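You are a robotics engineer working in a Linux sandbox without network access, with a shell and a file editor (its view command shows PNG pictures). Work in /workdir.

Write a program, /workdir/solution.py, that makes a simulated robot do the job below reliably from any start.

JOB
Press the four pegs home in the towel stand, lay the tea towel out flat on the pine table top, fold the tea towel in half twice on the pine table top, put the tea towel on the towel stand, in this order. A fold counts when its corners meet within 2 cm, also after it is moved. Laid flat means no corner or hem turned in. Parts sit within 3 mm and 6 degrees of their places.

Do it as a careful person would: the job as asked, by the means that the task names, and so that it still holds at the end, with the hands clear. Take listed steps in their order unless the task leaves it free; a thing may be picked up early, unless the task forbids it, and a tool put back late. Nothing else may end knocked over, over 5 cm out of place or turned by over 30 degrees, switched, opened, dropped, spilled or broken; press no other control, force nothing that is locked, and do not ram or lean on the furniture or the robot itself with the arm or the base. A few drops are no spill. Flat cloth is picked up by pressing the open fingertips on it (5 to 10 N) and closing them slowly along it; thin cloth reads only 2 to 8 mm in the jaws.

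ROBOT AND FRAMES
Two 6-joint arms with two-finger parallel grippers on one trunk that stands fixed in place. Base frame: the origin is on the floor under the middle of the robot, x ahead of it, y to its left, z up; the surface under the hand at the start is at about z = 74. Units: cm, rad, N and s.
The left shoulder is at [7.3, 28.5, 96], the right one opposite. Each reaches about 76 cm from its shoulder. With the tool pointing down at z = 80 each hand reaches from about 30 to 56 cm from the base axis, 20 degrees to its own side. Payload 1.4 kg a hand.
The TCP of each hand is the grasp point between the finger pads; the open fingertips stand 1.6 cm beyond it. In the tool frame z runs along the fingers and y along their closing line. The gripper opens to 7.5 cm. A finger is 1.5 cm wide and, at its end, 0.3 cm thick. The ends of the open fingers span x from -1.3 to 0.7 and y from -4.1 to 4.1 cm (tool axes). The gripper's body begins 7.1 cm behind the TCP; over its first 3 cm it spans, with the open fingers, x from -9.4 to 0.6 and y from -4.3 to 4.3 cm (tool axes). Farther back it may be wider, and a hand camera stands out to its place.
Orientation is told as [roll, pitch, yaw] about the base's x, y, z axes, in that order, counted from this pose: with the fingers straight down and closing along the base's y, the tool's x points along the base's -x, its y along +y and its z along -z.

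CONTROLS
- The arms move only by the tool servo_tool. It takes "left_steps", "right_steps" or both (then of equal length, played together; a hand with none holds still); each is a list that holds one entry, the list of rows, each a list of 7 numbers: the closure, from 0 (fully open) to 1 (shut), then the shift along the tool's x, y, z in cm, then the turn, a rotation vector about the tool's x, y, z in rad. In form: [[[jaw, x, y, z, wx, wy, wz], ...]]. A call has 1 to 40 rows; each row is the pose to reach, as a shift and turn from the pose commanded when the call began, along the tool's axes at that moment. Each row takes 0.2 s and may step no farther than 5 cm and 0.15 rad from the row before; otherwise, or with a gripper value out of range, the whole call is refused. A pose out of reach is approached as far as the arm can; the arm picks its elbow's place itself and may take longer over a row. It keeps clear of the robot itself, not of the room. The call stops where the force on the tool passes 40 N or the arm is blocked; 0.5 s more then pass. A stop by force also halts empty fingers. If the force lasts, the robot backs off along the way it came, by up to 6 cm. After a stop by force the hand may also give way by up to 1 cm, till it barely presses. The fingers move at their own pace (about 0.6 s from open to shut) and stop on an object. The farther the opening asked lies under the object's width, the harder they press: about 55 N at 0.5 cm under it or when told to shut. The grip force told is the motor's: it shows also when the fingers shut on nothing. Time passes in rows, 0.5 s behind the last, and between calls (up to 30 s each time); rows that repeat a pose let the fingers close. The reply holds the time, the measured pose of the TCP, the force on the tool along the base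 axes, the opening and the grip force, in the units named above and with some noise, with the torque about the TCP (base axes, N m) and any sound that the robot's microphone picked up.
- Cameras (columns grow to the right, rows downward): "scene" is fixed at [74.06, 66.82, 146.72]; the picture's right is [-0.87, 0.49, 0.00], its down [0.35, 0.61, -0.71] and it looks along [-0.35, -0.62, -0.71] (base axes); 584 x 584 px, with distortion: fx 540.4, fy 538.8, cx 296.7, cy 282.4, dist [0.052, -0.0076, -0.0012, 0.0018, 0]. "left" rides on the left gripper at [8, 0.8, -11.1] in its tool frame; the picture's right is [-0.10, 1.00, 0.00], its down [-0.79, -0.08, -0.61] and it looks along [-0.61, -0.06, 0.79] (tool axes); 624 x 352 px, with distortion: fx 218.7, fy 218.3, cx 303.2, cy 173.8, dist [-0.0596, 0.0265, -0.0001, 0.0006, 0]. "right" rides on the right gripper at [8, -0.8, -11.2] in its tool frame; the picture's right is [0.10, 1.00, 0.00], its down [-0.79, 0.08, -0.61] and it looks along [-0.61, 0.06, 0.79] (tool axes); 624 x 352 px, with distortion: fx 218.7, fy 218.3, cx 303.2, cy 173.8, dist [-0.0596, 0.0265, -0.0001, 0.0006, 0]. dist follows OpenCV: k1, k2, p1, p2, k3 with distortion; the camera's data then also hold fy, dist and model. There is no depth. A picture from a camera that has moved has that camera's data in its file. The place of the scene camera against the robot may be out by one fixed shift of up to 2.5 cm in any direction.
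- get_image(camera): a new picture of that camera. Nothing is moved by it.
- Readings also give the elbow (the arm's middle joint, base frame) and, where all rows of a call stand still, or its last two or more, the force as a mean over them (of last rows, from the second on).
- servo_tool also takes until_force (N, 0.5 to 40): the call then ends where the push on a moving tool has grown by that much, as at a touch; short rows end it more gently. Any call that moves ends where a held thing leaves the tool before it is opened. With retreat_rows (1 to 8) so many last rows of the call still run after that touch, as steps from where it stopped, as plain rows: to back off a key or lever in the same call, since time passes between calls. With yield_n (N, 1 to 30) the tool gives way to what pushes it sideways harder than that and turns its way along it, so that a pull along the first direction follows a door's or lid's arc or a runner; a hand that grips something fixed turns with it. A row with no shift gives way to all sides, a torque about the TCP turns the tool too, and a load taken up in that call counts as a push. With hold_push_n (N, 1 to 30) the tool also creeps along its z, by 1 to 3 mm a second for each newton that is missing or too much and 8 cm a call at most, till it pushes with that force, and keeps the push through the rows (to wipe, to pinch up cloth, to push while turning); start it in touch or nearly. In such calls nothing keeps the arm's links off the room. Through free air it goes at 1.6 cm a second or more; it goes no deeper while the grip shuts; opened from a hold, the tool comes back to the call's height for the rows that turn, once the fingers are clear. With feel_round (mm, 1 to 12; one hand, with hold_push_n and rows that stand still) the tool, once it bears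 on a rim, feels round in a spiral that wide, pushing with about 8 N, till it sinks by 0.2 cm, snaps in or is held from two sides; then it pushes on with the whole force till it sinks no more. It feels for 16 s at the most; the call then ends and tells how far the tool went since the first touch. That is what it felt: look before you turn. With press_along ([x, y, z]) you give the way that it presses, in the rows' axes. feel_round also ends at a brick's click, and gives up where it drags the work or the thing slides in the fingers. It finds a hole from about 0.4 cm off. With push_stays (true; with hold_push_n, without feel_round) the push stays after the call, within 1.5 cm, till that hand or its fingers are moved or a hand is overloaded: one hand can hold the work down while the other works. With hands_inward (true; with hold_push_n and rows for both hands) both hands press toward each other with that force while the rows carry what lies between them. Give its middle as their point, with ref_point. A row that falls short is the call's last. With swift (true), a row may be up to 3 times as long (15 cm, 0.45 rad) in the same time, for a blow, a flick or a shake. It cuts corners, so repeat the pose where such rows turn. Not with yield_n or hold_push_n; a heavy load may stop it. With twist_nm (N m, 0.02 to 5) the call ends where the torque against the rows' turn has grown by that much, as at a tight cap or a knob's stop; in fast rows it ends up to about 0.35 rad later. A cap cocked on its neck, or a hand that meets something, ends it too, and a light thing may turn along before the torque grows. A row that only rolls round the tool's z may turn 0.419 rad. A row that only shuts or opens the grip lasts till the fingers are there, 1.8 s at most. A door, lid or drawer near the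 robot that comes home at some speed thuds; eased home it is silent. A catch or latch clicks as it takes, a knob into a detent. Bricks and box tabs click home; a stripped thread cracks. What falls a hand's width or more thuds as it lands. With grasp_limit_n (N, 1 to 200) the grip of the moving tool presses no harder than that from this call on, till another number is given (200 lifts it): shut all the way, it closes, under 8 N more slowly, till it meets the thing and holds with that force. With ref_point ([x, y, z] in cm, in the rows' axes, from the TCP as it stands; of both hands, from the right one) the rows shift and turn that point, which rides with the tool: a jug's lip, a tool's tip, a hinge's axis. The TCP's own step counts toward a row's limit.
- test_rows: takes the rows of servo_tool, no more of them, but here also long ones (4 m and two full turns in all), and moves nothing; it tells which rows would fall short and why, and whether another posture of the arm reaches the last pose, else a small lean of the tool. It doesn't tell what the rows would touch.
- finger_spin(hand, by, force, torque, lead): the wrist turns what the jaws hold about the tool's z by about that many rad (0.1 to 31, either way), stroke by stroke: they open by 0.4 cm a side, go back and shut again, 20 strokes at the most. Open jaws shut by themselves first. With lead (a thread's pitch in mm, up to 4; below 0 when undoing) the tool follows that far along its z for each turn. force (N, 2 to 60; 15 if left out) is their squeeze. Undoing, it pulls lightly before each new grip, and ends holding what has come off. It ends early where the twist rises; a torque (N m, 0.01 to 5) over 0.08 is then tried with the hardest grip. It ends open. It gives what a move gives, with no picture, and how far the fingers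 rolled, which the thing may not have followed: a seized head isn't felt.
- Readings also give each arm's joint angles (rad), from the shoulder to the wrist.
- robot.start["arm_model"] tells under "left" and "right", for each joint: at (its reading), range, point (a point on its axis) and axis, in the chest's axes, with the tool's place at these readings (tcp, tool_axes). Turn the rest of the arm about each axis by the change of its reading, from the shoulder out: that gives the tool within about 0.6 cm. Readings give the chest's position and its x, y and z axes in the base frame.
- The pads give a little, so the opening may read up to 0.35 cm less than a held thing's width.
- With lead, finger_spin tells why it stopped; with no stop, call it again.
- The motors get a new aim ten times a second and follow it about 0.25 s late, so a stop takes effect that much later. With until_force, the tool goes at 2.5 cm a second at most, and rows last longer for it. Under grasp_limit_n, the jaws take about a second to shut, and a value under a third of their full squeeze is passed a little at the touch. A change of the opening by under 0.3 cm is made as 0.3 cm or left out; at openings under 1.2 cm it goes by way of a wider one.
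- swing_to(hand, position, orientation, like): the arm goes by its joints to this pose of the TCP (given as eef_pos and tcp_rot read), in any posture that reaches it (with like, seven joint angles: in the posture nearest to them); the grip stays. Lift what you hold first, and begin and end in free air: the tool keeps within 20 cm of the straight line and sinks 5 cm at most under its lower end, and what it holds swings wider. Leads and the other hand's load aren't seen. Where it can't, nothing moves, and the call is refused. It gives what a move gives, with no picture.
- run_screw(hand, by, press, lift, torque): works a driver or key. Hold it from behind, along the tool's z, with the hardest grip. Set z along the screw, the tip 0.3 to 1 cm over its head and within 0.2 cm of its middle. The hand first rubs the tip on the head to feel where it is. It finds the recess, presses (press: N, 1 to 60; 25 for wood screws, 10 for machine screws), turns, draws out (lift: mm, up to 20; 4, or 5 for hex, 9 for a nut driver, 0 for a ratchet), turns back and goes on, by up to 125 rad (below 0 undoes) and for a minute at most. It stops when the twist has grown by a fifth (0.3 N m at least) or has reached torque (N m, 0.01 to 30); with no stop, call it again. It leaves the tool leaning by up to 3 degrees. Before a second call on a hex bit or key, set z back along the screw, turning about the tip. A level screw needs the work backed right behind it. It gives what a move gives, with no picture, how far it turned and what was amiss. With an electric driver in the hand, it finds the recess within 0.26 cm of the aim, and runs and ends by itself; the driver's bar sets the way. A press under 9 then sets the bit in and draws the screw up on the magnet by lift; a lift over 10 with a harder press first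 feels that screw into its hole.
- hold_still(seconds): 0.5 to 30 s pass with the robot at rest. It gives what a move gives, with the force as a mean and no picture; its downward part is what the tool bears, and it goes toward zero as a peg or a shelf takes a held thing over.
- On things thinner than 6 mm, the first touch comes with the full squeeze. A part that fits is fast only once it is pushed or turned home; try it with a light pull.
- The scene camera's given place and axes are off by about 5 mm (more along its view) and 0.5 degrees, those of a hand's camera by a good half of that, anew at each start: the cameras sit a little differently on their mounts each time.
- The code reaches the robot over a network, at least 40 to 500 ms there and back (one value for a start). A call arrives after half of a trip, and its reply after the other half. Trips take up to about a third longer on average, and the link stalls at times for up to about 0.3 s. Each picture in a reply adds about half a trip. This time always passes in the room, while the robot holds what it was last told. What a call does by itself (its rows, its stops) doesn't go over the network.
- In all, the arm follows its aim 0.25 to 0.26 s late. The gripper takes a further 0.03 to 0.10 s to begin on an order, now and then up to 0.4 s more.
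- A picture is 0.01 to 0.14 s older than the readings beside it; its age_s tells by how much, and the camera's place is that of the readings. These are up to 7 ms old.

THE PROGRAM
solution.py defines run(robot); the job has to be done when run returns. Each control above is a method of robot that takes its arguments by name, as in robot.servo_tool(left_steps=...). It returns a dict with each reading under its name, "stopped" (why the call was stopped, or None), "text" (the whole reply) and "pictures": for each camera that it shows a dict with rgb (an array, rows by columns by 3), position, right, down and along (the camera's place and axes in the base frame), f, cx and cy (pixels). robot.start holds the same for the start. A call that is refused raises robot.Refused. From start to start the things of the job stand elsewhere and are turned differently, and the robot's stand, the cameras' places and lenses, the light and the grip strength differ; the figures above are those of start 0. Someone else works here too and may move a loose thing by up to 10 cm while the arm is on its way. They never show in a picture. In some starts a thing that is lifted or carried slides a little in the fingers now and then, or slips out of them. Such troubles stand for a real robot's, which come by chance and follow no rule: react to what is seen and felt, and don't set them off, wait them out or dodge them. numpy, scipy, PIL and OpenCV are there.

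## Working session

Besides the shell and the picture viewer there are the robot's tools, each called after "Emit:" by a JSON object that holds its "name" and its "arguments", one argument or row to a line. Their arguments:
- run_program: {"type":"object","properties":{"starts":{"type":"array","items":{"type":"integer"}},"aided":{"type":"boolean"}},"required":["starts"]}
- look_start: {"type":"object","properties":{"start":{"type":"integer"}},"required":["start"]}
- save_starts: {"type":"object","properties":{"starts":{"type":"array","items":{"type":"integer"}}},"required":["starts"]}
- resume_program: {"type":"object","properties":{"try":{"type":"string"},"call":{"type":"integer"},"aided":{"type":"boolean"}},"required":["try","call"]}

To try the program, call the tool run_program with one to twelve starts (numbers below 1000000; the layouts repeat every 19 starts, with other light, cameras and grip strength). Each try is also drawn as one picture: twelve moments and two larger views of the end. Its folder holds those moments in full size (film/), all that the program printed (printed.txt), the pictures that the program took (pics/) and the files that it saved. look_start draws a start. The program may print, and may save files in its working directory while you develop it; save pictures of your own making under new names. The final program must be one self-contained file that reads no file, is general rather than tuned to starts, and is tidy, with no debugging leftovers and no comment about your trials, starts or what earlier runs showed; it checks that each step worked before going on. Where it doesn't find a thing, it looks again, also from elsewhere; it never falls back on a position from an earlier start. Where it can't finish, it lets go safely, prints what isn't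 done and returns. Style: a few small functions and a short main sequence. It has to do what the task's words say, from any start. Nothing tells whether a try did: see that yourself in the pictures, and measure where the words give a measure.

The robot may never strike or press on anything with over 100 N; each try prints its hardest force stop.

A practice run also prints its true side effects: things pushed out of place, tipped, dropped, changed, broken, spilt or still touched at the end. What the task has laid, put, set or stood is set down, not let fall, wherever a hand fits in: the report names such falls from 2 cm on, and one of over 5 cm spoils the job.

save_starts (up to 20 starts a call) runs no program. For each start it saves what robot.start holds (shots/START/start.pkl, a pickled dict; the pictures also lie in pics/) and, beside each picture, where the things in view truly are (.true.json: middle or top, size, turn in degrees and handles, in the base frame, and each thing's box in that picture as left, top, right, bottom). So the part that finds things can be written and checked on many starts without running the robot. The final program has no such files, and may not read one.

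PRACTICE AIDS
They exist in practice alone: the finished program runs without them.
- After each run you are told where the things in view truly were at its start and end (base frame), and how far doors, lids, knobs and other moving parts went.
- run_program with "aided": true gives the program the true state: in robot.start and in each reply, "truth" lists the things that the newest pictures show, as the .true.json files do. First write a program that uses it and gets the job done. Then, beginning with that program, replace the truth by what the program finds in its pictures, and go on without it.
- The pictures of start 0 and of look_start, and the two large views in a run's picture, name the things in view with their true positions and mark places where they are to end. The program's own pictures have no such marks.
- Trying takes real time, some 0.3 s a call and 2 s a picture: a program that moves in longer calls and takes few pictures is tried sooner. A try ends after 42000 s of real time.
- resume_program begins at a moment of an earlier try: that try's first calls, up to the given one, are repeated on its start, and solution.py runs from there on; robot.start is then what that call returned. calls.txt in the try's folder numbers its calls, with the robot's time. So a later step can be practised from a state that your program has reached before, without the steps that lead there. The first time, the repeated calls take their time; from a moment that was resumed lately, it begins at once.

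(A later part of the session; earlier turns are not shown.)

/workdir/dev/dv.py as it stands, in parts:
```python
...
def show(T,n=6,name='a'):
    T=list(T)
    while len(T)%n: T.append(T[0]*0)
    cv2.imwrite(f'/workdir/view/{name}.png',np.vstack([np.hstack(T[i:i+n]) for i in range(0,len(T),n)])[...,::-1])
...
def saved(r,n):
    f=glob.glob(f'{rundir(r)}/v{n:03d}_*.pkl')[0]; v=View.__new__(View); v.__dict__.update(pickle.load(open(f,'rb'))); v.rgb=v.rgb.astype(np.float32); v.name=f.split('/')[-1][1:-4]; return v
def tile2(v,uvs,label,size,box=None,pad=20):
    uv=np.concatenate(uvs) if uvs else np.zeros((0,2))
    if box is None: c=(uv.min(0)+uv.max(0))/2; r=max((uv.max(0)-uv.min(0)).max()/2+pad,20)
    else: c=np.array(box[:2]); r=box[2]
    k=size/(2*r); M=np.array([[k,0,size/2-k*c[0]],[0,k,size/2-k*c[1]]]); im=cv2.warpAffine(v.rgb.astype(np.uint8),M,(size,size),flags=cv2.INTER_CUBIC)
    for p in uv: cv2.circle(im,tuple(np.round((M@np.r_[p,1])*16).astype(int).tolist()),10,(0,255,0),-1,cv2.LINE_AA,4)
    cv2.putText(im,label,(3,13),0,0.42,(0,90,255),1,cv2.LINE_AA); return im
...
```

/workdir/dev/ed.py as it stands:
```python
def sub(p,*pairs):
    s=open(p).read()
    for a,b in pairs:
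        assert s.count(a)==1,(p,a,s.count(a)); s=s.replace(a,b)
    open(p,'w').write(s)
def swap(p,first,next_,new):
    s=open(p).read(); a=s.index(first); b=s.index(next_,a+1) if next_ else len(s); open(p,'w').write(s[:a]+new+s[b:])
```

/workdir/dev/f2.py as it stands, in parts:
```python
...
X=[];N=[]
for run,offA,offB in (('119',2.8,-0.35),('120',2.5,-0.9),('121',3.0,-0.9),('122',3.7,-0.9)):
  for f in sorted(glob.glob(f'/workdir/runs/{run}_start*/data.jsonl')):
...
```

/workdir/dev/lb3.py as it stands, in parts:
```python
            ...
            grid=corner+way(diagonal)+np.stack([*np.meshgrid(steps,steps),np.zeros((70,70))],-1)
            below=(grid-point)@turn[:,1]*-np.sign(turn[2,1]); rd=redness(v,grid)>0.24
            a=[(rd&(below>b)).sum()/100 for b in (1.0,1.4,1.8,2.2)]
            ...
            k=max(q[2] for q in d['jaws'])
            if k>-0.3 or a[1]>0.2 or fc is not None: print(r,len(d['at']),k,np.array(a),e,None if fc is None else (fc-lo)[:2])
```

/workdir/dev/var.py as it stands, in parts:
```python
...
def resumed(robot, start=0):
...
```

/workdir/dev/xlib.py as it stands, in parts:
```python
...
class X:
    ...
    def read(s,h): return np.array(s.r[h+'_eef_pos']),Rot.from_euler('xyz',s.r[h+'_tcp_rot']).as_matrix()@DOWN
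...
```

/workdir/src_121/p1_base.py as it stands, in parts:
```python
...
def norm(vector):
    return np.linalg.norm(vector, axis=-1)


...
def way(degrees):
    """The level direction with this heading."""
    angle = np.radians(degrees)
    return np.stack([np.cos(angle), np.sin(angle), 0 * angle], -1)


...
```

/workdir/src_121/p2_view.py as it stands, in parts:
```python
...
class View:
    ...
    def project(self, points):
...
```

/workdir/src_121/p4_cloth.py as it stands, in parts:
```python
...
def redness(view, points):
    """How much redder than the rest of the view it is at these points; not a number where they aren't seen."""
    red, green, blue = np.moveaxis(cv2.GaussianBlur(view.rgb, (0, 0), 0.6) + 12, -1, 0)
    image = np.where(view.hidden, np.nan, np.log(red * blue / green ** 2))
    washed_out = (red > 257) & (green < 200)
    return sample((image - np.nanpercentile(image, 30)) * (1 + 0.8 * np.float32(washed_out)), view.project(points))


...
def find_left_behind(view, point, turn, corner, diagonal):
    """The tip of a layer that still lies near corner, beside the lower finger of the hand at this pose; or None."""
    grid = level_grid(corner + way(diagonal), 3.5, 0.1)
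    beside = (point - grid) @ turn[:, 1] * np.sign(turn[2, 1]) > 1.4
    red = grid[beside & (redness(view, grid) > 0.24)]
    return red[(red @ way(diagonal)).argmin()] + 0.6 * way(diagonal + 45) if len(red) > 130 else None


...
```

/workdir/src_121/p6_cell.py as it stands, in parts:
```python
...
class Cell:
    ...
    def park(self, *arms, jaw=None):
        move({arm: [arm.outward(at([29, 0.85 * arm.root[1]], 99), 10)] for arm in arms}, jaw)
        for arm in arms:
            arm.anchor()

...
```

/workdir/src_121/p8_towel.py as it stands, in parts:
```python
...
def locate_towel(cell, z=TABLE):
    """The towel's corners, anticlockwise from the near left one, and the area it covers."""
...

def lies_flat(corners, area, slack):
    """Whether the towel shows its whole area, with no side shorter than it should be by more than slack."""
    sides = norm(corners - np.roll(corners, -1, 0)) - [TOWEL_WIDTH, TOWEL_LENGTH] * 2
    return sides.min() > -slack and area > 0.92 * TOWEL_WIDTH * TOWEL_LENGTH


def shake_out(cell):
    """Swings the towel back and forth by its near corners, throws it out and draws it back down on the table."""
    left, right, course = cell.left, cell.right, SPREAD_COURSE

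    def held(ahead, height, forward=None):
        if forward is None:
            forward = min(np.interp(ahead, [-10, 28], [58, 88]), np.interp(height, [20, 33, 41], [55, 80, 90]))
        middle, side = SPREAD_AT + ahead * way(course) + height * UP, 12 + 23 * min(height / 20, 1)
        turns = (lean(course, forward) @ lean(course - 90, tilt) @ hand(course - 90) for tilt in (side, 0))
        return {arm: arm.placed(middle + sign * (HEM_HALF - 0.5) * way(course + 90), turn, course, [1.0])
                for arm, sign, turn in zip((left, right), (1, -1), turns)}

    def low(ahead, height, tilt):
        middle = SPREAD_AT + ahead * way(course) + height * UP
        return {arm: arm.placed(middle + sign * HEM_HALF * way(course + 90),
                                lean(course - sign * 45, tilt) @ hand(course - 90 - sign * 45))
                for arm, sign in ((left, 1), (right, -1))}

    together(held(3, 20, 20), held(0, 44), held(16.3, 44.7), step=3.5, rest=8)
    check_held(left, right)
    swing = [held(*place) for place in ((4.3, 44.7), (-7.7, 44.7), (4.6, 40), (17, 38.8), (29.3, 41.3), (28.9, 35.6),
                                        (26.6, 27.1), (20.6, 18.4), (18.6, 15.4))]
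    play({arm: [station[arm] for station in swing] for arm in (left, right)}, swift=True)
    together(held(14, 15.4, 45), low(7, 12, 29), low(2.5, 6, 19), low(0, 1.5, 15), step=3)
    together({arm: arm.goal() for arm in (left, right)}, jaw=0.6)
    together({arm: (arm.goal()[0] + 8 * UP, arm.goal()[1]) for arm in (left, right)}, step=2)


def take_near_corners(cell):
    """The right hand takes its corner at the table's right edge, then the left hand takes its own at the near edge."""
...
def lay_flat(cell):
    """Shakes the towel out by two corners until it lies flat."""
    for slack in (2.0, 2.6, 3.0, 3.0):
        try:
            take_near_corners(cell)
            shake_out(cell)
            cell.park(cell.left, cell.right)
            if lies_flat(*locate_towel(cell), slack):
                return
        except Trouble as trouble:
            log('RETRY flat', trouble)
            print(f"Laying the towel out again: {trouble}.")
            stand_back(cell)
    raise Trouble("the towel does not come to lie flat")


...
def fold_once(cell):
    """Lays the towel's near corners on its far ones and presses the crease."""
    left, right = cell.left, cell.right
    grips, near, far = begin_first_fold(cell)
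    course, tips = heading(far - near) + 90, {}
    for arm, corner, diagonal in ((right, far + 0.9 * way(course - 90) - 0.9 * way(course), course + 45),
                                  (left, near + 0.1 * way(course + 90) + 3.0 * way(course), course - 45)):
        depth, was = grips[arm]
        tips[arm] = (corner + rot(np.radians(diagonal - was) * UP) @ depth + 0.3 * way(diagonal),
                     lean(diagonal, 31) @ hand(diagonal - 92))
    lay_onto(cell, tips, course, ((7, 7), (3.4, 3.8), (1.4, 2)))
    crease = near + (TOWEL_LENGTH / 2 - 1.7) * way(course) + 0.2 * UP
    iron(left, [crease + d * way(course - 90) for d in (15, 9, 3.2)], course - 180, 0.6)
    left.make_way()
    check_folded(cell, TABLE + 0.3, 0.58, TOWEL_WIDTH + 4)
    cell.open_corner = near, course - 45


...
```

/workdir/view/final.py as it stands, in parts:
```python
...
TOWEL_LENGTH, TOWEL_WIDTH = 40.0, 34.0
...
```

```bash
cd /workdir; grep -h '"flat"' runs/121_start176/data.jsonl runs/108_start128/data.jsonl runs/108_start131/data.jsonl runs/120_start157/data.jsonl; grep -h "edge grip" runs/121_start172/log.txt; cat > dev/fl.py <<'EOF'
exec(open('/workdir/dev/dv.py').read())
T=[]
for r in sys.argv[1:]:
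    D=[json.loads(l) for l in open(f'/workdir/runs/{r}/data.jsonl')]
    for d in D:
        if d['kind']=='flat':
            v=saved(r,d['n']); c=np.array([t for t in v.truth if t['name']=='tea towel'][0]['own_corners']); T.append(tile2(v,[v.project(c)],r[9:],330,pad=12))
show(T,4)
EOF
python3 dev/fl.py 121_start176 108_start128 108_start131 120_start157
```

```text
{"kind": "flat", "n": 81, "c": 327, "ok": true, "seen": [32.65, 39.4, 32.07, 39.27], "area": 0.96, "open": 1.0, "top": 1.0, "sides": [33.54, 40.0, 32.54, 37.71], "z": [0.3, 0.1, 0.1, 0.1]}
{"kind": "flat", "n": 88, "c": 348, "ok": false, "seen": [34.12, 39.37, 33.58, 37.75], "area": 0.95, "open": 1.0, "top": 1.2, "sides": [33.51, 39.97, 33.96, 37.81], "z": [0.8, 0.1, 0.1, 0.1]}
{"kind": "flat", "n": 114, "c": 451, "ok": false, "seen": [33.63, 39.5, 33.77, 37.66], "area": 0.95, "open": 1.0, "top": 1.1, "sides": [33.67, 40.07, 33.84, 37.82], "z": [0.3, 0.3, 0.1, 0.1]}
{"kind": "flat", "n": 137, "c": 542, "ok": false, "seen": [34.15, 39.34, 33.93, 37.84], "area": 0.95, "open": 1.0, "top": 1.1, "sides": [33.84, 39.99, 34.01, 38.18], "z": [0.5, 0.1, 0.1, 0.1]}
{"kind": "flat", "n": 86, "c": 343, "ok": false, "seen": [32.78, 39.45, 34.09, 37.95], "area": 0.94, "open": 0.98, "top": 1.5, "sides": [33.51, 39.99, 34.03, 37.63], "z": [0.9, 0.1, 0.1, 0.1]}
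{"kind": "flat", "n": 111, "c": 446, "ok": false, "seen": [33.43, 39.35, 34.09, 37.86], "area": 0.95, "open": 0.99, "top": 1.4, "sides": [33.46, 39.84, 33.96, 38.2], "z": [0.2, 0.1, 0.1, 0.1]}
{"kind": "flat", "n": 136, "c": 551, "ok": false, "seen": [33.38, 39.49, 34.03, 37.99], "area": 0.95, "open": 1.0, "top": 1.3, "sides": [33.53, 39.85, 33.96, 38.41], "z": [0.4, 0.1, 0.1, 0.1]}
{"kind": "flat", "n": 107, "c": 419, "ok": true, "seen": [33.03, 39.4, 33.77, 38.95], "area": 0.96, "open": 1.0, "top": 0.9, "sides": [33.49, 39.97, 33.89, 39.24], "z": [0.3, 0.2, 0.1, 0.1]}
 423.3 c262 p69 edge grip right 2.29 56.49 60
 488.2 c307 p79 edge grip left 2.18 -38.59 0
 592.8 c372 p95 edge grip right 1.96 63.56 60
 648.7 c410 p105 edge grip left 2.19 -28.15 0
 767.8 c479 p119 edge grip right 2.45 24.85 0
 906.3 c563 p142 edge grip left 2.31 33.16 15
 968.8 c610 p151 edge grip left 2.37 33.16 15
```

View /workdir/view/a.png

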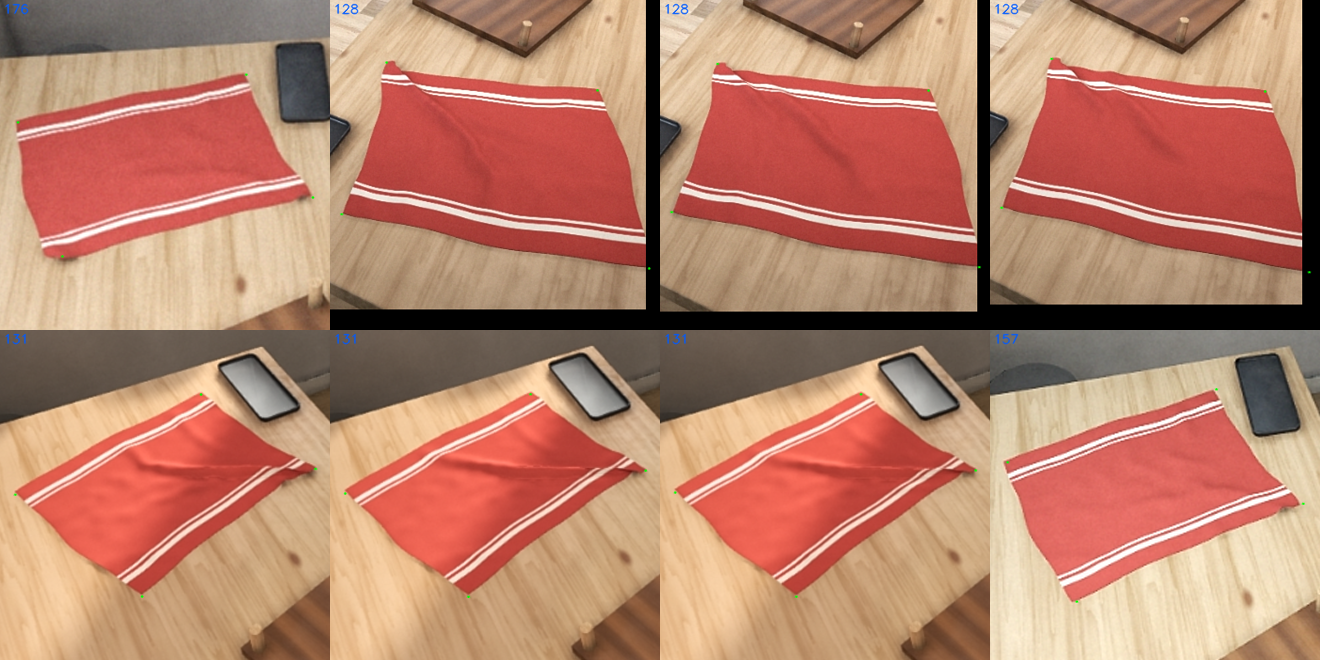

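```bash
cd /workdir; python3 - <<'EOF'
exec(open('dev/ed.py').read())
sub('src/p8_towel.py',('far + 0.9 * way(course - 90) - 0.9 * way(course)','far + 0.9 * way(course - 90) - 0.8 * way(course)'),
('+ 3.0 * way(course)','+ 3.7 * way(course)'))
sub('src/p4_cloth.py',('''    red = grid[beside & (redness(view, grid) > 0.24)]
''','''    red = grid[beside & (norm(grid - grid.mean((0, 1))) < 3.2) & (redness(view, grid) > 0.24)]
'''))
s=open('dev/lb3.py').read()
s=s.replace("rd=redness(v,grid)>0.24","rd=(redness(v,grid)>0.24)&(norm(grid-grid.mean((0,1)))<3.2)").replace("if k>-0.3 or a[1]>0.2 or fc is not None","if k>0.5 or a[1]>0.05")
open('dev/lb3.py','w').write(s)
EOF
python3 dev/lb3.py 106 108 114 119 120 121; cat dev/mk.py; grep -h " room " runs/121_start176/log.txt; sed -n '325,331p' runs/121_start176/calls.txt | cut -c1-120
python3 - <<'EOF'
import json,glob,numpy as np
np.set_printoptions(precision=2,suppress=True,linewidth=200)
X=[];N=[]
for f in sorted(sum([glob.glob(f'/workdir/runs/{r}_start*/data.jsonl') for r in ('105','106','108','114','119','120','121')],[])):
    for d in map(json.loads,open(f)):
        if d['kind']=='flat': X.append(d['seen']+d['sides']+[d['area']]); N.append(f.split('/')[-2])
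X=np.array(X); print(len(X),np.median(X,0),X.std(0),sep='\n')
for n,x in zip(N,X):
    if x[2]<33 or x[6]<33.5 or x[5]<39.5 or x[7]<38.7: print(n,x)
EOF
```

```text
106_start96 4 1.55 [5.5  5.43 4.61 3.45] [-0.28 -1.  ] [-0.11 -0.96]
106_start98 2 1.68 [4.85 4.8  4.57 4.57] [ 0.02 -0.8 ] [ 0.13 -0.61]
108_start124 4 0.86 [6.25 5.71 4.54 3.17] [ 0.16 -0.75] [ 0.26 -0.69]
108_start125 4 1.13 [7.05 6.84 5.52 3.78] [ 0.5  -1.15] [ 0.64 -1.11]
119_start147 4 1.63 [1.63 1.63 1.63 1.63] [-0.05 -0.78] [ 0.03 -0.71]
119_start154 4 1.88 [4.08 3.34 2.2  1.22] [ 0.14 -0.42] None
121_start172 4 -1.13 [0.48 0.47 0.27 0.  ] [-0.86  1.04] None
# mk.py RUN_start "experiment file": build a resume experiment with that try's calibration
import sys,re,subprocess
log=open(f'/workdir/runs/{sys.argv[1]}/log.txt').read(); m=re.findall(r'calibration (\[.*?\]) (\[\[.*?\]\]) (\[.*?\])',log)[-1]
lib=open('/workdir/dev/clib.py').read(); lib=lib[lib.index('def resumed'):lib.index('    return cell')+16]
body=open(sys.argv[2]).read() if sys.argv[2].endswith('.py') else 'def experiment(robot):\n    cell = resumed(robot)\n    '+sys.argv[2]+'\n'
open('/workdir/dev/var.py','w').write(f'\n\nCAL = {{0: ({", ".join(m)})}}\n'+lib.replace('start=None','start=0')+'\n'+'\n'.join(sys.argv[3:])+'\n'+body)
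subprocess.run(['/workdir/build.sh','dev/spy.py','dev/var.py'])
 299.5 c226 p58 room [29.64, -7.5, 74.0] [48.0, -44.93, 74.0]
325 427.9 s servo_tool
326 428.0 s get_image
327 428.2 s get_image
328 428.4 s get_image
329 431.2 s servo_tool
330 432.3 s hold_still
331 432.4 s get_image
87
[33.08 39.58 33.67 39.2  33.49 39.95 33.96 39.32  0.96]
[0.42 0.41 0.31 0.53 0.22 0.12 0.17 0.58 0.01]
108_start119 [32.42 39.01 33.8  39.17 32.75 39.26 34.03 39.43  0.96]
108_start121 [33.19 40.17 34.16 37.72 33.58 39.93 34.06 37.67  0.94]
108_start121 [33.3  40.22 34.29 37.78 33.55 40.03 34.03 37.45  0.94]
108_start121 [33.35 39.37 33.71 38.22 33.59 39.94 33.78 38.01  0.94]
108_start122 [33.08 39.92 33.4  38.13 33.62 39.87 33.95 38.3   0.94]
108_start123 [32.84 39.73 33.84 37.72 33.67 40.   34.12 37.63  0.94]
108_start123 [33.19 39.5  33.96 37.64 33.56 39.93 33.96 37.87  0.94]
108_start123 [33.33 39.58 33.68 38.23 33.85 40.07 34.07 38.38  0.95]
108_start124 [34.6  37.09 33.8  39.2  32.74 39.48 34.04 39.53  0.96]
108_start128 [34.12 39.37 33.58 37.75 33.51 39.97 33.96 37.81  0.95]
108_start128 [33.63 39.5  33.77 37.66 33.67 40.07 33.84 37.82  0.95]
108_start128 [34.15 39.34 33.93 37.84 33.84 39.99 34.01 38.18  0.95]
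108_start131 [32.78 39.45 34.09 37.95 33.51 39.99 34.03 37.63  0.94]
108_start131 [33.43 39.35 34.09 37.86 33.46 39.84 33.96 38.2   0.95]
108_start131 [33.38 39.49 34.03 37.99 33.53 39.85 33.96 38.41  0.95]
121_start176 [32.65 39.4  32.07 39.27 33.54 40.   32.54 37.71  0.96]
```

```bash
cd /workdir; sed -i 's/if len(red) > 130 else None/if len(red) > 100 else None/' src/p4_cloth.py; cat > dev/x1.py <<'EOF'
def experiment(robot):
    cell = resumed(robot)
    cell.spot, cell.side_edge = np.array([29.64, -7.5, 74.0]), (np.array([48.0, -44.93, 74.0]), 90)
    for _ in range(2):
        take_near_corners(cell); shake_out(cell); cell.park(cell.left, cell.right); lies_flat(*locate_towel(cell), 2)
EOF
python3 dev/mk.py 121_start176 dev/x1.py
```

```text
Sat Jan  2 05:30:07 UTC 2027
```

Emit:
{"name": "resume_program", "arguments": {
  "try": "121_start176",
  "call": 327,
  "aided": true
}}

```text
start 176: the program ran to its end; ended at 694 s after 207 calls; force stops 0; side effects: none; picture: runs/122_start176/film.png
truly, at the start (base frame, cm): towel stand middle [49.5, 34.2, 74.8], turned -69.0 degrees; pine peg middle [38.3, -23.5, 77.4], turned -93.0 degrees; pine peg middle [38.0, -28.7, 77.4], turned -93.0 degrees; pine peg middle [37.7, -33.9, 77.4], turned -93.0 degrees; pine peg middle [37.4, -39.1, 77.4], turned -93.0 degrees; tea towel middle [58.4, -30.1, 75.2], its own corners [[44.1, -16.2, 74.1], [46.0, -40.5, 74.1], [71.2, -42.8, 74.1], [70.9, -19.5, 74.1]], 48% lying open; pine table top top [69.5, 40.0, 74.0], turned -90.0 degrees; towel stand top [49.5, 34.2, 75.7], turned -69.0 degrees; peg tray middle [37.8, -31.3, 74.6], turned -93.0 degrees
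truly, at the end (base frame, cm): towel stand middle [49.4, 34.2, 74.8], turned -69.0 degrees; pine peg middle [33.6, 41.3, 77.5], turned 5.0 degrees; pine peg middle [56.5, 49.9, 77.5], turned 6.0 degrees; pine peg middle [65.1, 27.1, 77.5], turned -9.0 degrees; pine peg middle [42.2, 18.5, 77.5], turned -5.0 degrees; tea towel middle [63.8, -15.1, 74.1], its own corners [[40.1, -2.4, 74.1], [47.3, -35.3, 74.2], [86.5, -27.5, 74.1], [78.8, 5.5, 74.1]], 100% lying open; pine table top top [69.5, 40.0, 74.0], turned -90.0 degrees; towel stand top [49.4, 34.2, 75.7], turned -69.0 degrees; peg tray middle [37.8, -31.3, 74.6], turned -93.0 degrees
real s 596
```

```bash
cd /workdir; grep -h '"flat"' runs/122_start176/data.jsonl; python3 dev/fl.py 121_start176 122_start176; cat runs/122_start176/log.txt | tail -5 | cut -c1-150
```

```text
{"kind": "flat", "n": 23, "c": 100, "ok": true, "seen": [33.37, 39.4, 32.16, 39.34], "area": 0.96, "open": 1.0, "top": 0.9, "sides": [33.74, 40.0, 32.45, 37.97], "z": [0.1, 0.1, 0.1, 0.1]}
{"kind": "flat", "n": 49, "c": 207, "ok": true, "seen": [33.04, 39.38, 33.23, 39.42], "area": 0.96, "open": 1.0, "top": 0.7, "sides": [33.68, 39.97, 33.89, 39.5], "z": [0.1, 0.2, 0.1, 0.1]}
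 472.6 c34 p9 edge grip right 2.0 60.69 60
 521.6 c75 p19 edge grip left 2.43 -29.22 0
 609.7 c141 p35 edge grip right 1.9 60.99 60
 657.3 c181 p45 edge grip left 2.28 -29.83 0
```

View /workdir/view/a.png

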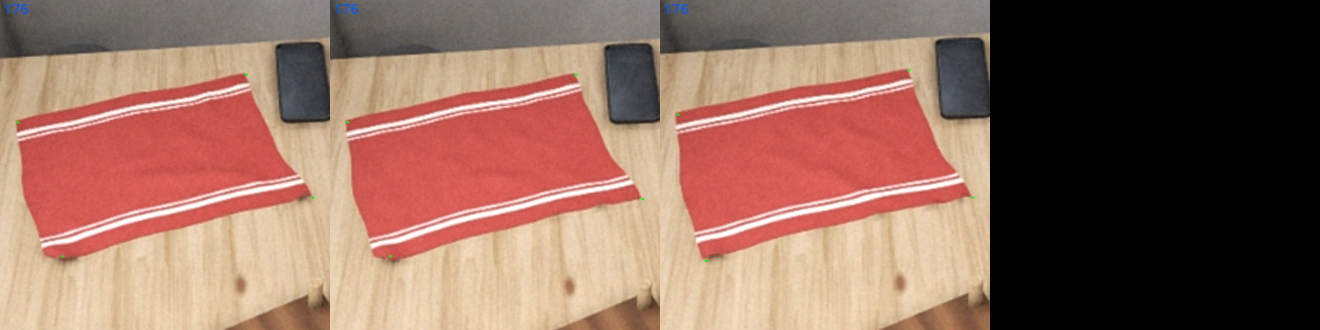

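```bash
cd /workdir; python3 - <<'EOF'
exec(open('dev/ed.py').read())
swap('src/p8_towel.py','def lies_flat','def shake_out','''def lies_flat(corners, area, slack):
    """Whether the towel shows its whole area and no side is short by more than slack; the free far hem by less."""
    short = [TOWEL_WIDTH, TOWEL_LENGTH] * 2 - norm(corners - np.roll(corners, -1, 0))
    return all(short < slack * np.array([1, 1, 0.6, 1])) and area > 0.92 * TOWEL_WIDTH * TOWEL_LENGTH


''')
sub('src/p8_towel.py',('for slack in (2.0, 2.6, 3.0, 3.0):','for slack in (2.0, 2.4, 2.8, 3.4):'))
EOF
sed -i "s/('122',3.7,-0.9)/('123',3.7,-0.8)/" dev/f2.py; python3 dev/final.py; dev/c.sh
```

```text
big find_miss 30
big shake_out 26
1499 lines ['log(']
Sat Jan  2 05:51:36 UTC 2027
```

Emit:
{"name": "run_program", "arguments": {
  "starts": [180,181,182,183,184,185,186,187,188,189,190,191],
  "aided": true
}}

```text
start 180: the program ran to its end; ended at 892 s after 641 calls; force stops 0; side effects: none; picture: runs/123_start180/film.png
truly, at the start (base frame, cm): towel stand middle [50.0, 35.6, 74.8], turned -95.0 degrees; pine peg middle [37.8, -24.1, 77.4], turned -89.0 degrees; pine peg middle [37.9, -29.3, 77.4], turned -89.0 degrees; pine peg middle [38.0, -34.5, 77.4], turned -89.0 degrees; pine peg middle [38.1, -39.7, 77.4], turned -89.0 degrees; tea towel middle [58.4, -30.1, 75.2], its own corners [[44.1, -16.2, 74.1], [46.0, -40.5, 74.1], [71.2, -42.8, 74.1], [70.9, -19.5, 74.1]], 48% lying open; pine table top top [69.5, 40.0, 74.0], turned -90.0 degrees; towel stand top [50.0, 35.6, 75.7], turned -95.0 degrees; peg tray middle [37.9, -31.9, 74.6], turned -89.0 degrees
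truly, at the end (base frame, cm): towel stand middle [49.8, 35.6, 74.8], turned -95.0 degrees; pine peg middle [63.1, 46.6, 77.5], turned 0.0 degrees; pine peg middle [38.8, 48.8, 77.5], turned 22.0 degrees; pine peg middle [60.8, 22.3, 77.5], turned -2.0 degrees; pine peg middle [36.5, 24.5, 77.5], turned 0.0 degrees; tea towel middle [51.0, 36.8, 76.6], its own corners [[39.1, 34.4, 76.3], [39.2, 35.5, 75.8], [39.1, 36.1, 75.9], [39.7, 35.0, 76.1]], 26% lying open; pine table top top [69.5, 40.0, 74.0], turned -90.0 degrees; towel stand top [49.8, 35.6, 75.7], turned -95.0 degrees; peg tray middle [37.9, -32.0, 74.6], turned -89.0 degrees
real s 1783

start 181: the program ran to its end; ended at 793 s after 614 calls; force stops 0; side effects: none; picture: runs/123_start181/film.png
truly, at the start (base frame, cm): towel stand middle [51.4, 29.5, 74.8], turned -75.0 degrees; pine peg middle [36.8, -19.6, 77.4], turned -87.0 degrees; pine peg middle [37.1, -24.8, 77.4], turned -87.0 degrees; pine peg middle [37.3, -30.0, 77.4], turned -87.0 degrees; pine peg middle [37.6, -35.2, 77.4], turned -87.0 degrees; tea towel middle [58.4, -30.1, 75.2], its own corners [[44.1, -16.2, 74.1], [46.0, -40.5, 74.1], [71.2, -42.8, 74.1], [70.9, -19.5, 74.1]], 48% lying open; pine table top top [69.5, 40.0, 74.0], turned -90.0 degrees; towel stand top [51.4, 29.5, 75.7], turned -75.0 degrees; peg tray middle [37.2, -27.4, 74.6], turned -87.0 degrees
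truly, at the end (base frame, cm): towel stand middle [51.2, 29.4, 74.8], turned -75.0 degrees; pine peg middle [36.2, 38.1, 77.5], turned -2.0 degrees; pine peg middle [59.8, 44.3, 77.5], turned -1.0 degrees; pine peg middle [66.1, 20.8, 77.5], turned -6.0 degrees; pine peg middle [42.5, 14.5, 77.5], turned -11.0 degrees; tea towel middle [52.3, 30.0, 76.4], its own corners [[41.3, 25.8, 76.3], [41.4, 26.3, 75.8], [41.0, 25.9, 76.0], [41.2, 26.2, 76.1]], 26% lying open; pine table top top [69.5, 40.0, 74.0], turned -90.0 degrees; towel stand top [51.2, 29.4, 75.7], turned -75.0 degrees; peg tray middle [37.2, -27.4, 74.6], turned -87.0 degrees
real s 1682

start 182: the program ran to its end; ended at 787 s after 611 calls; force stops 0; side effects: none; picture: runs/123_start182/film.png
truly, at the start (base frame, cm): towel stand middle [51.5, 37.4, 74.8], turned -100.0 degrees; pine peg middle [36.8, -21.0, 77.4], turned -94.0 degrees; pine peg middle [36.4, -26.2, 77.4], turned -94.0 degrees; pine peg middle [36.1, -31.4, 77.4], turned -94.0 degrees; pine peg middle [35.8, -36.5, 77.4], turned -94.0 degrees; tea towel middle [58.4, -30.1, 75.2], its own corners [[44.1, -16.2, 74.1], [46.0, -40.5, 74.1], [71.2, -42.8, 74.1], [70.9, -19.5, 74.1]], 48% lying open; pine table top top [69.5, 40.0, 74.0], turned -90.0 degrees; towel stand top [51.5, 37.4, 75.7], turned -100.0 degrees; peg tray middle [36.3, -28.8, 74.6], turned -94.0 degrees
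truly, at the end (base frame, cm): towel stand middle [51.5, 37.4, 74.8], turned -100.0 degrees; pine peg middle [61.2, 23.2, 77.5], turned -31.0 degrees; pine peg middle [65.7, 47.2, 77.5], turned -1.0 degrees; pine peg middle [41.7, 51.6, 77.5], turned 18.0 degrees; pine peg middle [37.2, 27.6, 77.5], turned 7.0 degrees; tea towel middle [52.8, 37.1, 76.4], its own corners [[41.2, 35.6, 76.4], [40.8, 35.0, 75.8], [40.2, 35.2, 75.9], [40.9, 35.6, 76.3]], 27% lying open; pine table top top [69.5, 40.0, 74.0], turned -90.0 degrees; towel stand top [51.5, 37.4, 75.7], turned -100.0 degrees; peg tray middle [36.3, -28.8, 74.6], turned -94.0 degrees
real s 1678

start 183: the program ran to its end; ended at 944 s after 727 calls; force stops 0; side effects: none; picture: runs/123_start183/film.png
truly, at the start (base frame, cm): towel stand middle [51.6, 34.6, 74.8], turned -71.0 degrees; pine peg middle [36.3, -24.1, 77.4], turned -87.0 degrees; pine peg middle [36.5, -29.3, 77.4], turned -87.0 degrees; pine peg middle [36.7, -34.5, 77.4], turned -87.0 degrees; pine peg middle [37.0, -39.7, 77.4], turned -87.0 degrees; tea towel middle [58.4, -30.1, 75.2], its own corners [[44.1, -16.2, 74.1], [46.0, -40.5, 74.1], [71.2, -42.8, 74.1], [70.9, -19.5, 74.1]], 48% lying open; pine table top top [69.5, 40.0, 74.0], turned -90.0 degrees; towel stand top [51.6, 34.6, 75.7], turned -71.0 degrees; peg tray middle [36.6, -31.9, 74.6], turned -87.0 degrees
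truly, at the end (base frame, cm): towel stand middle [51.5, 34.6, 74.8], turned -72.0 degrees; pine peg middle [59.2, 50.1, 77.5], turned 5.0 degrees; pine peg middle [36.0, 42.3, 77.5], turned 8.0 degrees; pine peg middle [67.0, 26.9, 77.5], turned 7.0 degrees; pine peg middle [43.8, 19.2, 77.5], turned -4.0 degrees; tea towel middle [52.1, 34.4, 76.4], its own corners [[41.4, 30.4, 76.5], [41.2, 28.6, 75.8], [40.8, 29.9, 75.9], [41.8, 29.8, 76.2]], 26% lying open; pine table top top [69.5, 40.0, 74.0], turned -90.0 degrees; towel stand top [51.5, 34.6, 75.7], turned -72.0 degrees; peg tray middle [36.6, -31.9, 74.6], turned -87.0 degrees
real s 1984

start 184: the program ran to its end; ended at 994 s after 724 calls; force stops 0; side effects: none; picture: runs/123_start184/film.png
truly, at the start (base frame, cm): towel stand middle [51.1, 26.8, 74.8], turned -111.0 degrees; pine peg middle [37.1, -19.8, 77.4], turned -92.0 degrees; pine peg middle [36.9, -25.0, 77.4], turned -92.0 degrees; pine peg middle [36.7, -30.2, 77.4], turned -92.0 degrees; pine peg middle [36.5, -35.4, 77.4], turned -92.0 degrees; tea towel middle [58.4, -30.1, 75.2], its own corners [[44.1, -16.2, 74.1], [46.0, -40.5, 74.1], [71.2, -42.8, 74.1], [70.9, -19.5, 74.1]], 48% lying open; pine table top top [69.5, 40.0, 74.0], turned -90.0 degrees; towel stand top [51.1, 26.8, 75.7], turned -111.0 degrees; peg tray middle [36.8, -27.6, 74.6], turned -92.0 degrees
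truly, at the end (base frame, cm): towel stand middle [51.1, 26.8, 74.8], turned -111.0 degrees; pine peg middle [35.3, 19.8, 77.5], turned -43.0 degrees; pine peg middle [44.1, 42.6, 77.5], turned 2.0 degrees; pine peg middle [66.9, 33.8, 77.5], turned -7.0 degrees; pine peg middle [58.1, 11.1, 77.5], turned -20.0 degrees; tea towel middle [57.9, -16.9, 74.3], its own corners [[46.5, -2.1, 75.0], [52.0, -33.5, 74.3], [79.8, -29.0, 74.1], [71.1, 3.8, 74.1]], 85% lying open; pine table top top [69.5, 40.0, 74.0], turned -90.0 degrees; towel stand top [51.1, 26.8, 75.7], turned -111.0 degrees; peg tray middle [36.8, -27.6, 74.6], turned -92.0 degrees
Stopped because the towel does not come to lie flat. Not done: lay the towel out flat; fold it in half; fold it in half again; put it on the stand.
real s 2165

start 185: the program ran to its end; ended at 880 s after 651 calls; force stops 1, the hardest at 40 N; side effects: none; picture: runs/123_start185/film.png
truly, at the start (base frame, cm): towel stand middle [52.2, 27.8, 74.8], turned -106.0 degrees; pine peg middle [36.8, -23.6, 77.4], turned -91.0 degrees; pine peg middle [36.7, -28.8, 77.4], turned -91.0 degrees; pine peg middle [36.6, -34.0, 77.4], turned -91.0 degrees; pine peg middle [36.5, -39.2, 77.4], turned -91.0 degrees; tea towel middle [58.4, -30.1, 75.2], its own corners [[44.1, -16.2, 74.1], [46.0, -40.5, 74.1], [71.2, -42.8, 74.1], [70.9, -19.5, 74.1]], 48% lying open; pine table top top [69.5, 40.0, 74.0], turned -90.0 degrees; towel stand top [52.2, 27.8, 75.7], turned -106.0 degrees; peg tray middle [36.6, -31.4, 74.6], turned -91.0 degrees
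truly, at the end (base frame, cm): towel stand middle [52.1, 27.8, 74.8], turned -106.0 degrees; pine peg middle [67.2, 36.2, 77.5], turned -11.0 degrees; pine peg middle [43.7, 42.9, 77.5], turned 7.0 degrees; pine peg middle [60.7, 12.7, 77.5], turned -19.0 degrees; pine peg middle [37.0, 19.5, 77.5], turned -7.0 degrees; tea towel middle [52.7, 27.1, 76.6], its own corners [[43.3, 28.2, 76.3], [41.1, 27.8, 75.8], [41.0, 28.6, 76.0], [42.1, 27.1, 76.2]], 23% lying open; pine table top top [69.5, 40.0, 74.0], turned -90.0 degrees; towel stand top [52.1, 27.8, 75.7], turned -106.0 degrees; peg tray middle [36.6, -31.4, 74.6], turned -91.0 degrees
real s 1805

start 186: the program ran to its end; ended at 820 s after 609 calls; force stops 0; side effects: none; picture: runs/123_start186/film.png
truly, at the start (base frame, cm): towel stand middle [51.7, 41.1, 74.8], turned -104.0 degrees; pine peg middle [36.8, -19.1, 77.4], turned -89.0 degrees; pine peg middle [36.9, -24.3, 77.4], turned -89.0 degrees; pine peg middle [36.9, -29.5, 77.4], turned -89.0 degrees; pine peg middle [37.0, -34.7, 77.4], turned -89.0 degrees; tea towel middle [58.4, -30.1, 75.2], its own corners [[44.1, -16.2, 74.1], [46.0, -40.5, 74.1], [71.2, -42.8, 74.1], [70.9, -19.5, 74.1]], 48% lying open; pine table top top [69.5, 40.0, 74.0], turned -90.0 degrees; towel stand top [51.7, 41.1, 75.7], turned -104.0 degrees; peg tray middle [36.9, -26.9, 74.6], turned -89.0 degrees
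truly, at the end (base frame, cm): towel stand middle [51.7, 41.1, 74.8], turned -104.0 degrees; pine peg middle [60.5, 26.3, 77.5], turned -27.0 degrees; pine peg middle [66.5, 50.0, 77.5], turned 0.0 degrees; pine peg middle [42.8, 55.9, 77.5], turned 28.0 degrees; pine peg middle [36.8, 32.2, 77.5], turned 10.0 degrees; tea towel middle [52.6, 40.5, 76.3], its own corners [[41.1, 37.4, 76.2], [40.7, 38.5, 75.8], [40.6, 38.2, 76.0], [41.0, 38.6, 76.1]], 26% lying open; pine table top top [69.5, 40.0, 74.0], turned -90.0 degrees; towel stand top [51.7, 41.1, 75.7], turned -104.0 degrees; peg tray middle [36.9, -26.9, 74.6], turned -89.0 degrees
real s 1695

start 187: the program ran to its end; ended at 899 s after 627 calls; force stops 0; side effects: none; picture: runs/123_start187/film.png
truly, at the start (base frame, cm): towel stand middle [49.5, 39.2, 74.8], turned -81.0 degrees; pine peg middle [36.6, -23.7, 77.4], turned -91.0 degrees; pine peg middle [36.5, -28.9, 77.4], turned -91.0 degrees; pine peg middle [36.4, -34.1, 77.4], turned -91.0 degrees; pine peg middle [36.3, -39.3, 77.4], turned -91.0 degrees; tea towel middle [58.4, -30.1, 75.2], its own corners [[44.1, -16.2, 74.1], [46.0, -40.5, 74.1], [71.2, -42.8, 74.1], [70.9, -19.5, 74.1]], 48% lying open; pine table top top [69.5, 40.0, 74.0], turned -90.0 degrees; towel stand top [49.5, 39.2, 75.7], turned -81.0 degrees; peg tray middle [36.4, -31.5, 74.6], turned -91.0 degrees
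truly, at the end (base frame, cm): towel stand middle [49.3, 39.2, 74.8], turned -81.0 degrees; pine peg middle [59.5, 53.1, 77.5], turned 6.0 degrees; pine peg middle [35.4, 49.4, 77.5], turned 23.0 degrees; pine peg middle [63.3, 29.0, 77.5], turned -1.0 degrees; pine peg middle [39.2, 25.2, 77.5], turned 2.0 degrees; tea towel middle [51.3, 38.9, 76.3], its own corners [[39.4, 36.3, 76.3], [40.0, 37.0, 75.8], [38.8, 36.1, 75.8], [38.9, 36.6, 76.1]], 27% lying open; pine table top top [69.5, 40.0, 74.0], turned -90.0 degrees; towel stand top [49.3, 39.2, 75.7], turned -81.0 degrees; peg tray middle [36.4, -31.5, 74.6], turned -91.0 degrees
real s 1833

start 188: the program ran to its end; ended at 815 s after 624 calls; force stops 0; side effects: none; picture: runs/123_start188/film.png
truly, at the start (base frame, cm): towel stand middle [49.2, 34.2, 74.8], turned -74.0 degrees; pine peg middle [37.0, -23.4, 77.4], turned -89.0 degrees; pine peg middle [37.1, -28.6, 77.4], turned -89.0 degrees; pine peg middle [37.1, -33.8, 77.4], turned -89.0 degrees; pine peg middle [37.2, -39.0, 77.4], turned -89.0 degrees; tea towel middle [58.4, -30.0, 75.2], its own corners [[44.1, -16.1, 74.1], [46.0, -40.4, 74.1], [71.2, -42.7, 74.1], [70.9, -19.5, 74.1]], 48% lying open; pine table top top [69.5, 40.0, 74.0], turned -90.0 degrees; towel stand top [49.2, 34.2, 75.7], turned -74.0 degrees; peg tray middle [37.1, -31.2, 74.6], turned -89.0 degrees
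truly, at the end (base frame, cm): towel stand middle [49.2, 34.2, 74.8], turned -74.0 degrees; pine peg middle [57.6, 49.2, 77.5], turned 6.0 degrees; pine peg middle [34.1, 42.6, 77.5], turned 14.0 degrees; pine peg middle [64.2, 25.7, 77.5], turned -2.0 degrees; pine peg middle [40.7, 19.1, 77.5], turned -7.0 degrees; tea towel middle [50.1, 34.7, 76.4], its own corners [[39.2, 32.5, 76.3], [38.2, 30.3, 75.8], [38.2, 34.4, 75.8], [39.7, 29.8, 76.2]], 27% lying open; pine table top top [69.5, 40.0, 74.0], turned -90.0 degrees; towel stand top [49.2, 34.2, 75.7], turned -74.0 degrees; peg tray middle [37.1, -31.2, 74.6], turned -89.0 degrees
real s 1781

start 189: the program ran to its end; ended at 781 s after 591 calls; force stops 0; side effects: none; picture: runs/123_start189/film.png
truly, at the start (base frame, cm): towel stand middle [51.1, 36.0, 74.8], turned -68.0 degrees; pine peg middle [37.5, -20.9, 77.4], turned -89.0 degrees; pine peg middle [37.6, -26.1, 77.4], turned -89.0 degrees; pine peg middle [37.7, -31.3, 77.4], turned -89.0 degrees; pine peg middle [37.8, -36.5, 77.4], turned -89.0 degrees; tea towel middle [58.4, -30.1, 75.2], its own corners [[44.1, -16.2, 74.1], [46.0, -40.5, 74.1], [71.2, -42.8, 74.1], [70.9, -19.5, 74.1]], 48% lying open; pine table top top [69.5, 40.0, 74.0], turned -90.0 degrees; towel stand top [51.1, 36.0, 75.7], turned -68.0 degrees; peg tray middle [37.7, -28.7, 74.6], turned -89.0 degrees
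truly, at the end (base frame, cm): towel stand middle [50.7, 35.9, 74.8], turned -68.0 degrees; pine peg middle [66.7, 29.3, 77.5], turned -22.0 degrees; pine peg middle [57.4, 51.9, 77.5], turned 7.0 degrees; pine peg middle [34.8, 42.6, 77.5], turned 18.0 degrees; pine peg middle [44.1, 20.0, 77.5], turned -8.0 degrees; tea towel middle [51.8, 36.5, 76.3], its own corners [[41.4, 31.0, 76.3], [41.4, 30.4, 75.8], [40.8, 30.4, 76.0], [40.8, 31.0, 76.1]], 27% lying open; pine table top top [69.5, 40.0, 74.0], turned -90.0 degrees; towel stand top [50.7, 35.9, 75.7], turned -68.0 degrees; peg tray middle [37.7, -28.7, 74.6], turned -89.0 degrees
real s 1672

start 190: the program ran to its end; ended at 959 s after 616 calls; force stops 0; side effects: none; picture: runs/123_start190/film.png
truly, at the start (base frame, cm): towel stand middle [47.8, 27.0, 74.8], turned -93.0 degrees; pine peg middle [35.9, -19.9, 77.4], turned -88.0 degrees; pine peg middle [36.2, -25.0, 77.4], turned -88.0 degrees; pine peg middle [36.4, -30.2, 77.4], turned -88.0 degrees; pine peg middle [36.6, -35.4, 77.4], turned -88.0 degrees; tea towel middle [58.4, -30.1, 75.2], its own corners [[44.1, -16.2, 74.1], [46.0, -40.5, 74.1], [71.2, -42.8, 74.1], [70.9, -19.5, 74.1]], 48% lying open; pine table top top [69.5, 40.0, 74.0], turned -90.0 degrees; towel stand top [47.8, 27.0, 75.7], turned -93.0 degrees; peg tray middle [36.3, -27.6, 74.6], turned -88.0 degrees
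truly, at the end (base frame, cm): towel stand middle [47.7, 27.1, 74.8], turned -93.0 degrees; pine peg middle [36.2, 40.0, 77.5], turned -4.0 degrees; pine peg middle [60.6, 38.6, 77.5], turned -8.0 degrees; pine peg middle [59.1, 14.2, 77.5], turned -23.0 degrees; pine peg middle [34.7, 15.7, 77.5], turned -18.0 degrees; tea towel middle [48.8, 27.9, 76.4], its own corners [[37.2, 27.1, 76.3], [37.2, 26.5, 75.8], [36.0, 27.0, 76.0], [36.5, 26.6, 76.1]], 28% lying open; pine table top top [69.5, 40.0, 74.0], turned -90.0 degrees; towel stand top [47.7, 27.1, 75.7], turned -93.0 degrees; peg tray middle [36.3, -27.6, 74.6], turned -88.0 degrees
real s 1944

start 191: the program ran to its end; ended at 1061 s after 653 calls; force stops 0; side effects: none; picture: runs/123_start191/film.png
truly, at the start (base frame, cm): towel stand middle [51.6, 34.0, 74.8], turned -111.0 degrees; pine peg middle [37.6, -23.8, 77.4], turned -94.0 degrees; pine peg middle [37.2, -29.0, 77.4], turned -94.0 degrees; pine peg middle [36.9, -34.2, 77.4], turned -94.0 degrees; pine peg middle [36.5, -39.4, 77.4], turned -94.0 degrees; tea towel middle [58.4, -30.1, 75.2], its own corners [[44.1, -16.2, 74.1], [46.0, -40.5, 74.1], [71.2, -42.8, 74.1], [70.9, -19.5, 74.1]], 48% lying open; pine table top top [69.5, 40.0, 74.0], turned -90.0 degrees; towel stand top [51.6, 34.0, 75.7], turned -111.0 degrees; peg tray middle [37.1, -31.6, 74.6], turned -94.0 degrees
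truly, at the end (base frame, cm): towel stand middle [51.2, 33.9, 74.8], turned -111.0 degrees; pine peg middle [67.0, 41.0, 77.5], turned -8.0 degrees; pine peg middle [44.1, 49.7, 77.5], turned 15.0 degrees; pine peg middle [35.4, 26.8, 77.5], turned -4.0 degrees; pine peg middle [58.3, 18.2, 77.5], turned -3.0 degrees; tea towel middle [53.2, 33.7, 76.4], its own corners [[41.1, 33.2, 76.5], [41.9, 32.4, 75.8], [40.8, 32.7, 75.9], [40.8, 33.2, 76.1]], 27% lying open; pine table top top [69.5, 40.0, 74.0], turned -90.0 degrees; towel stand top [51.2, 33.9, 75.7], turned -111.0 degrees; peg tray middle [37.1, -31.6, 74.6], turned -94.0 degrees
real s 2087
```

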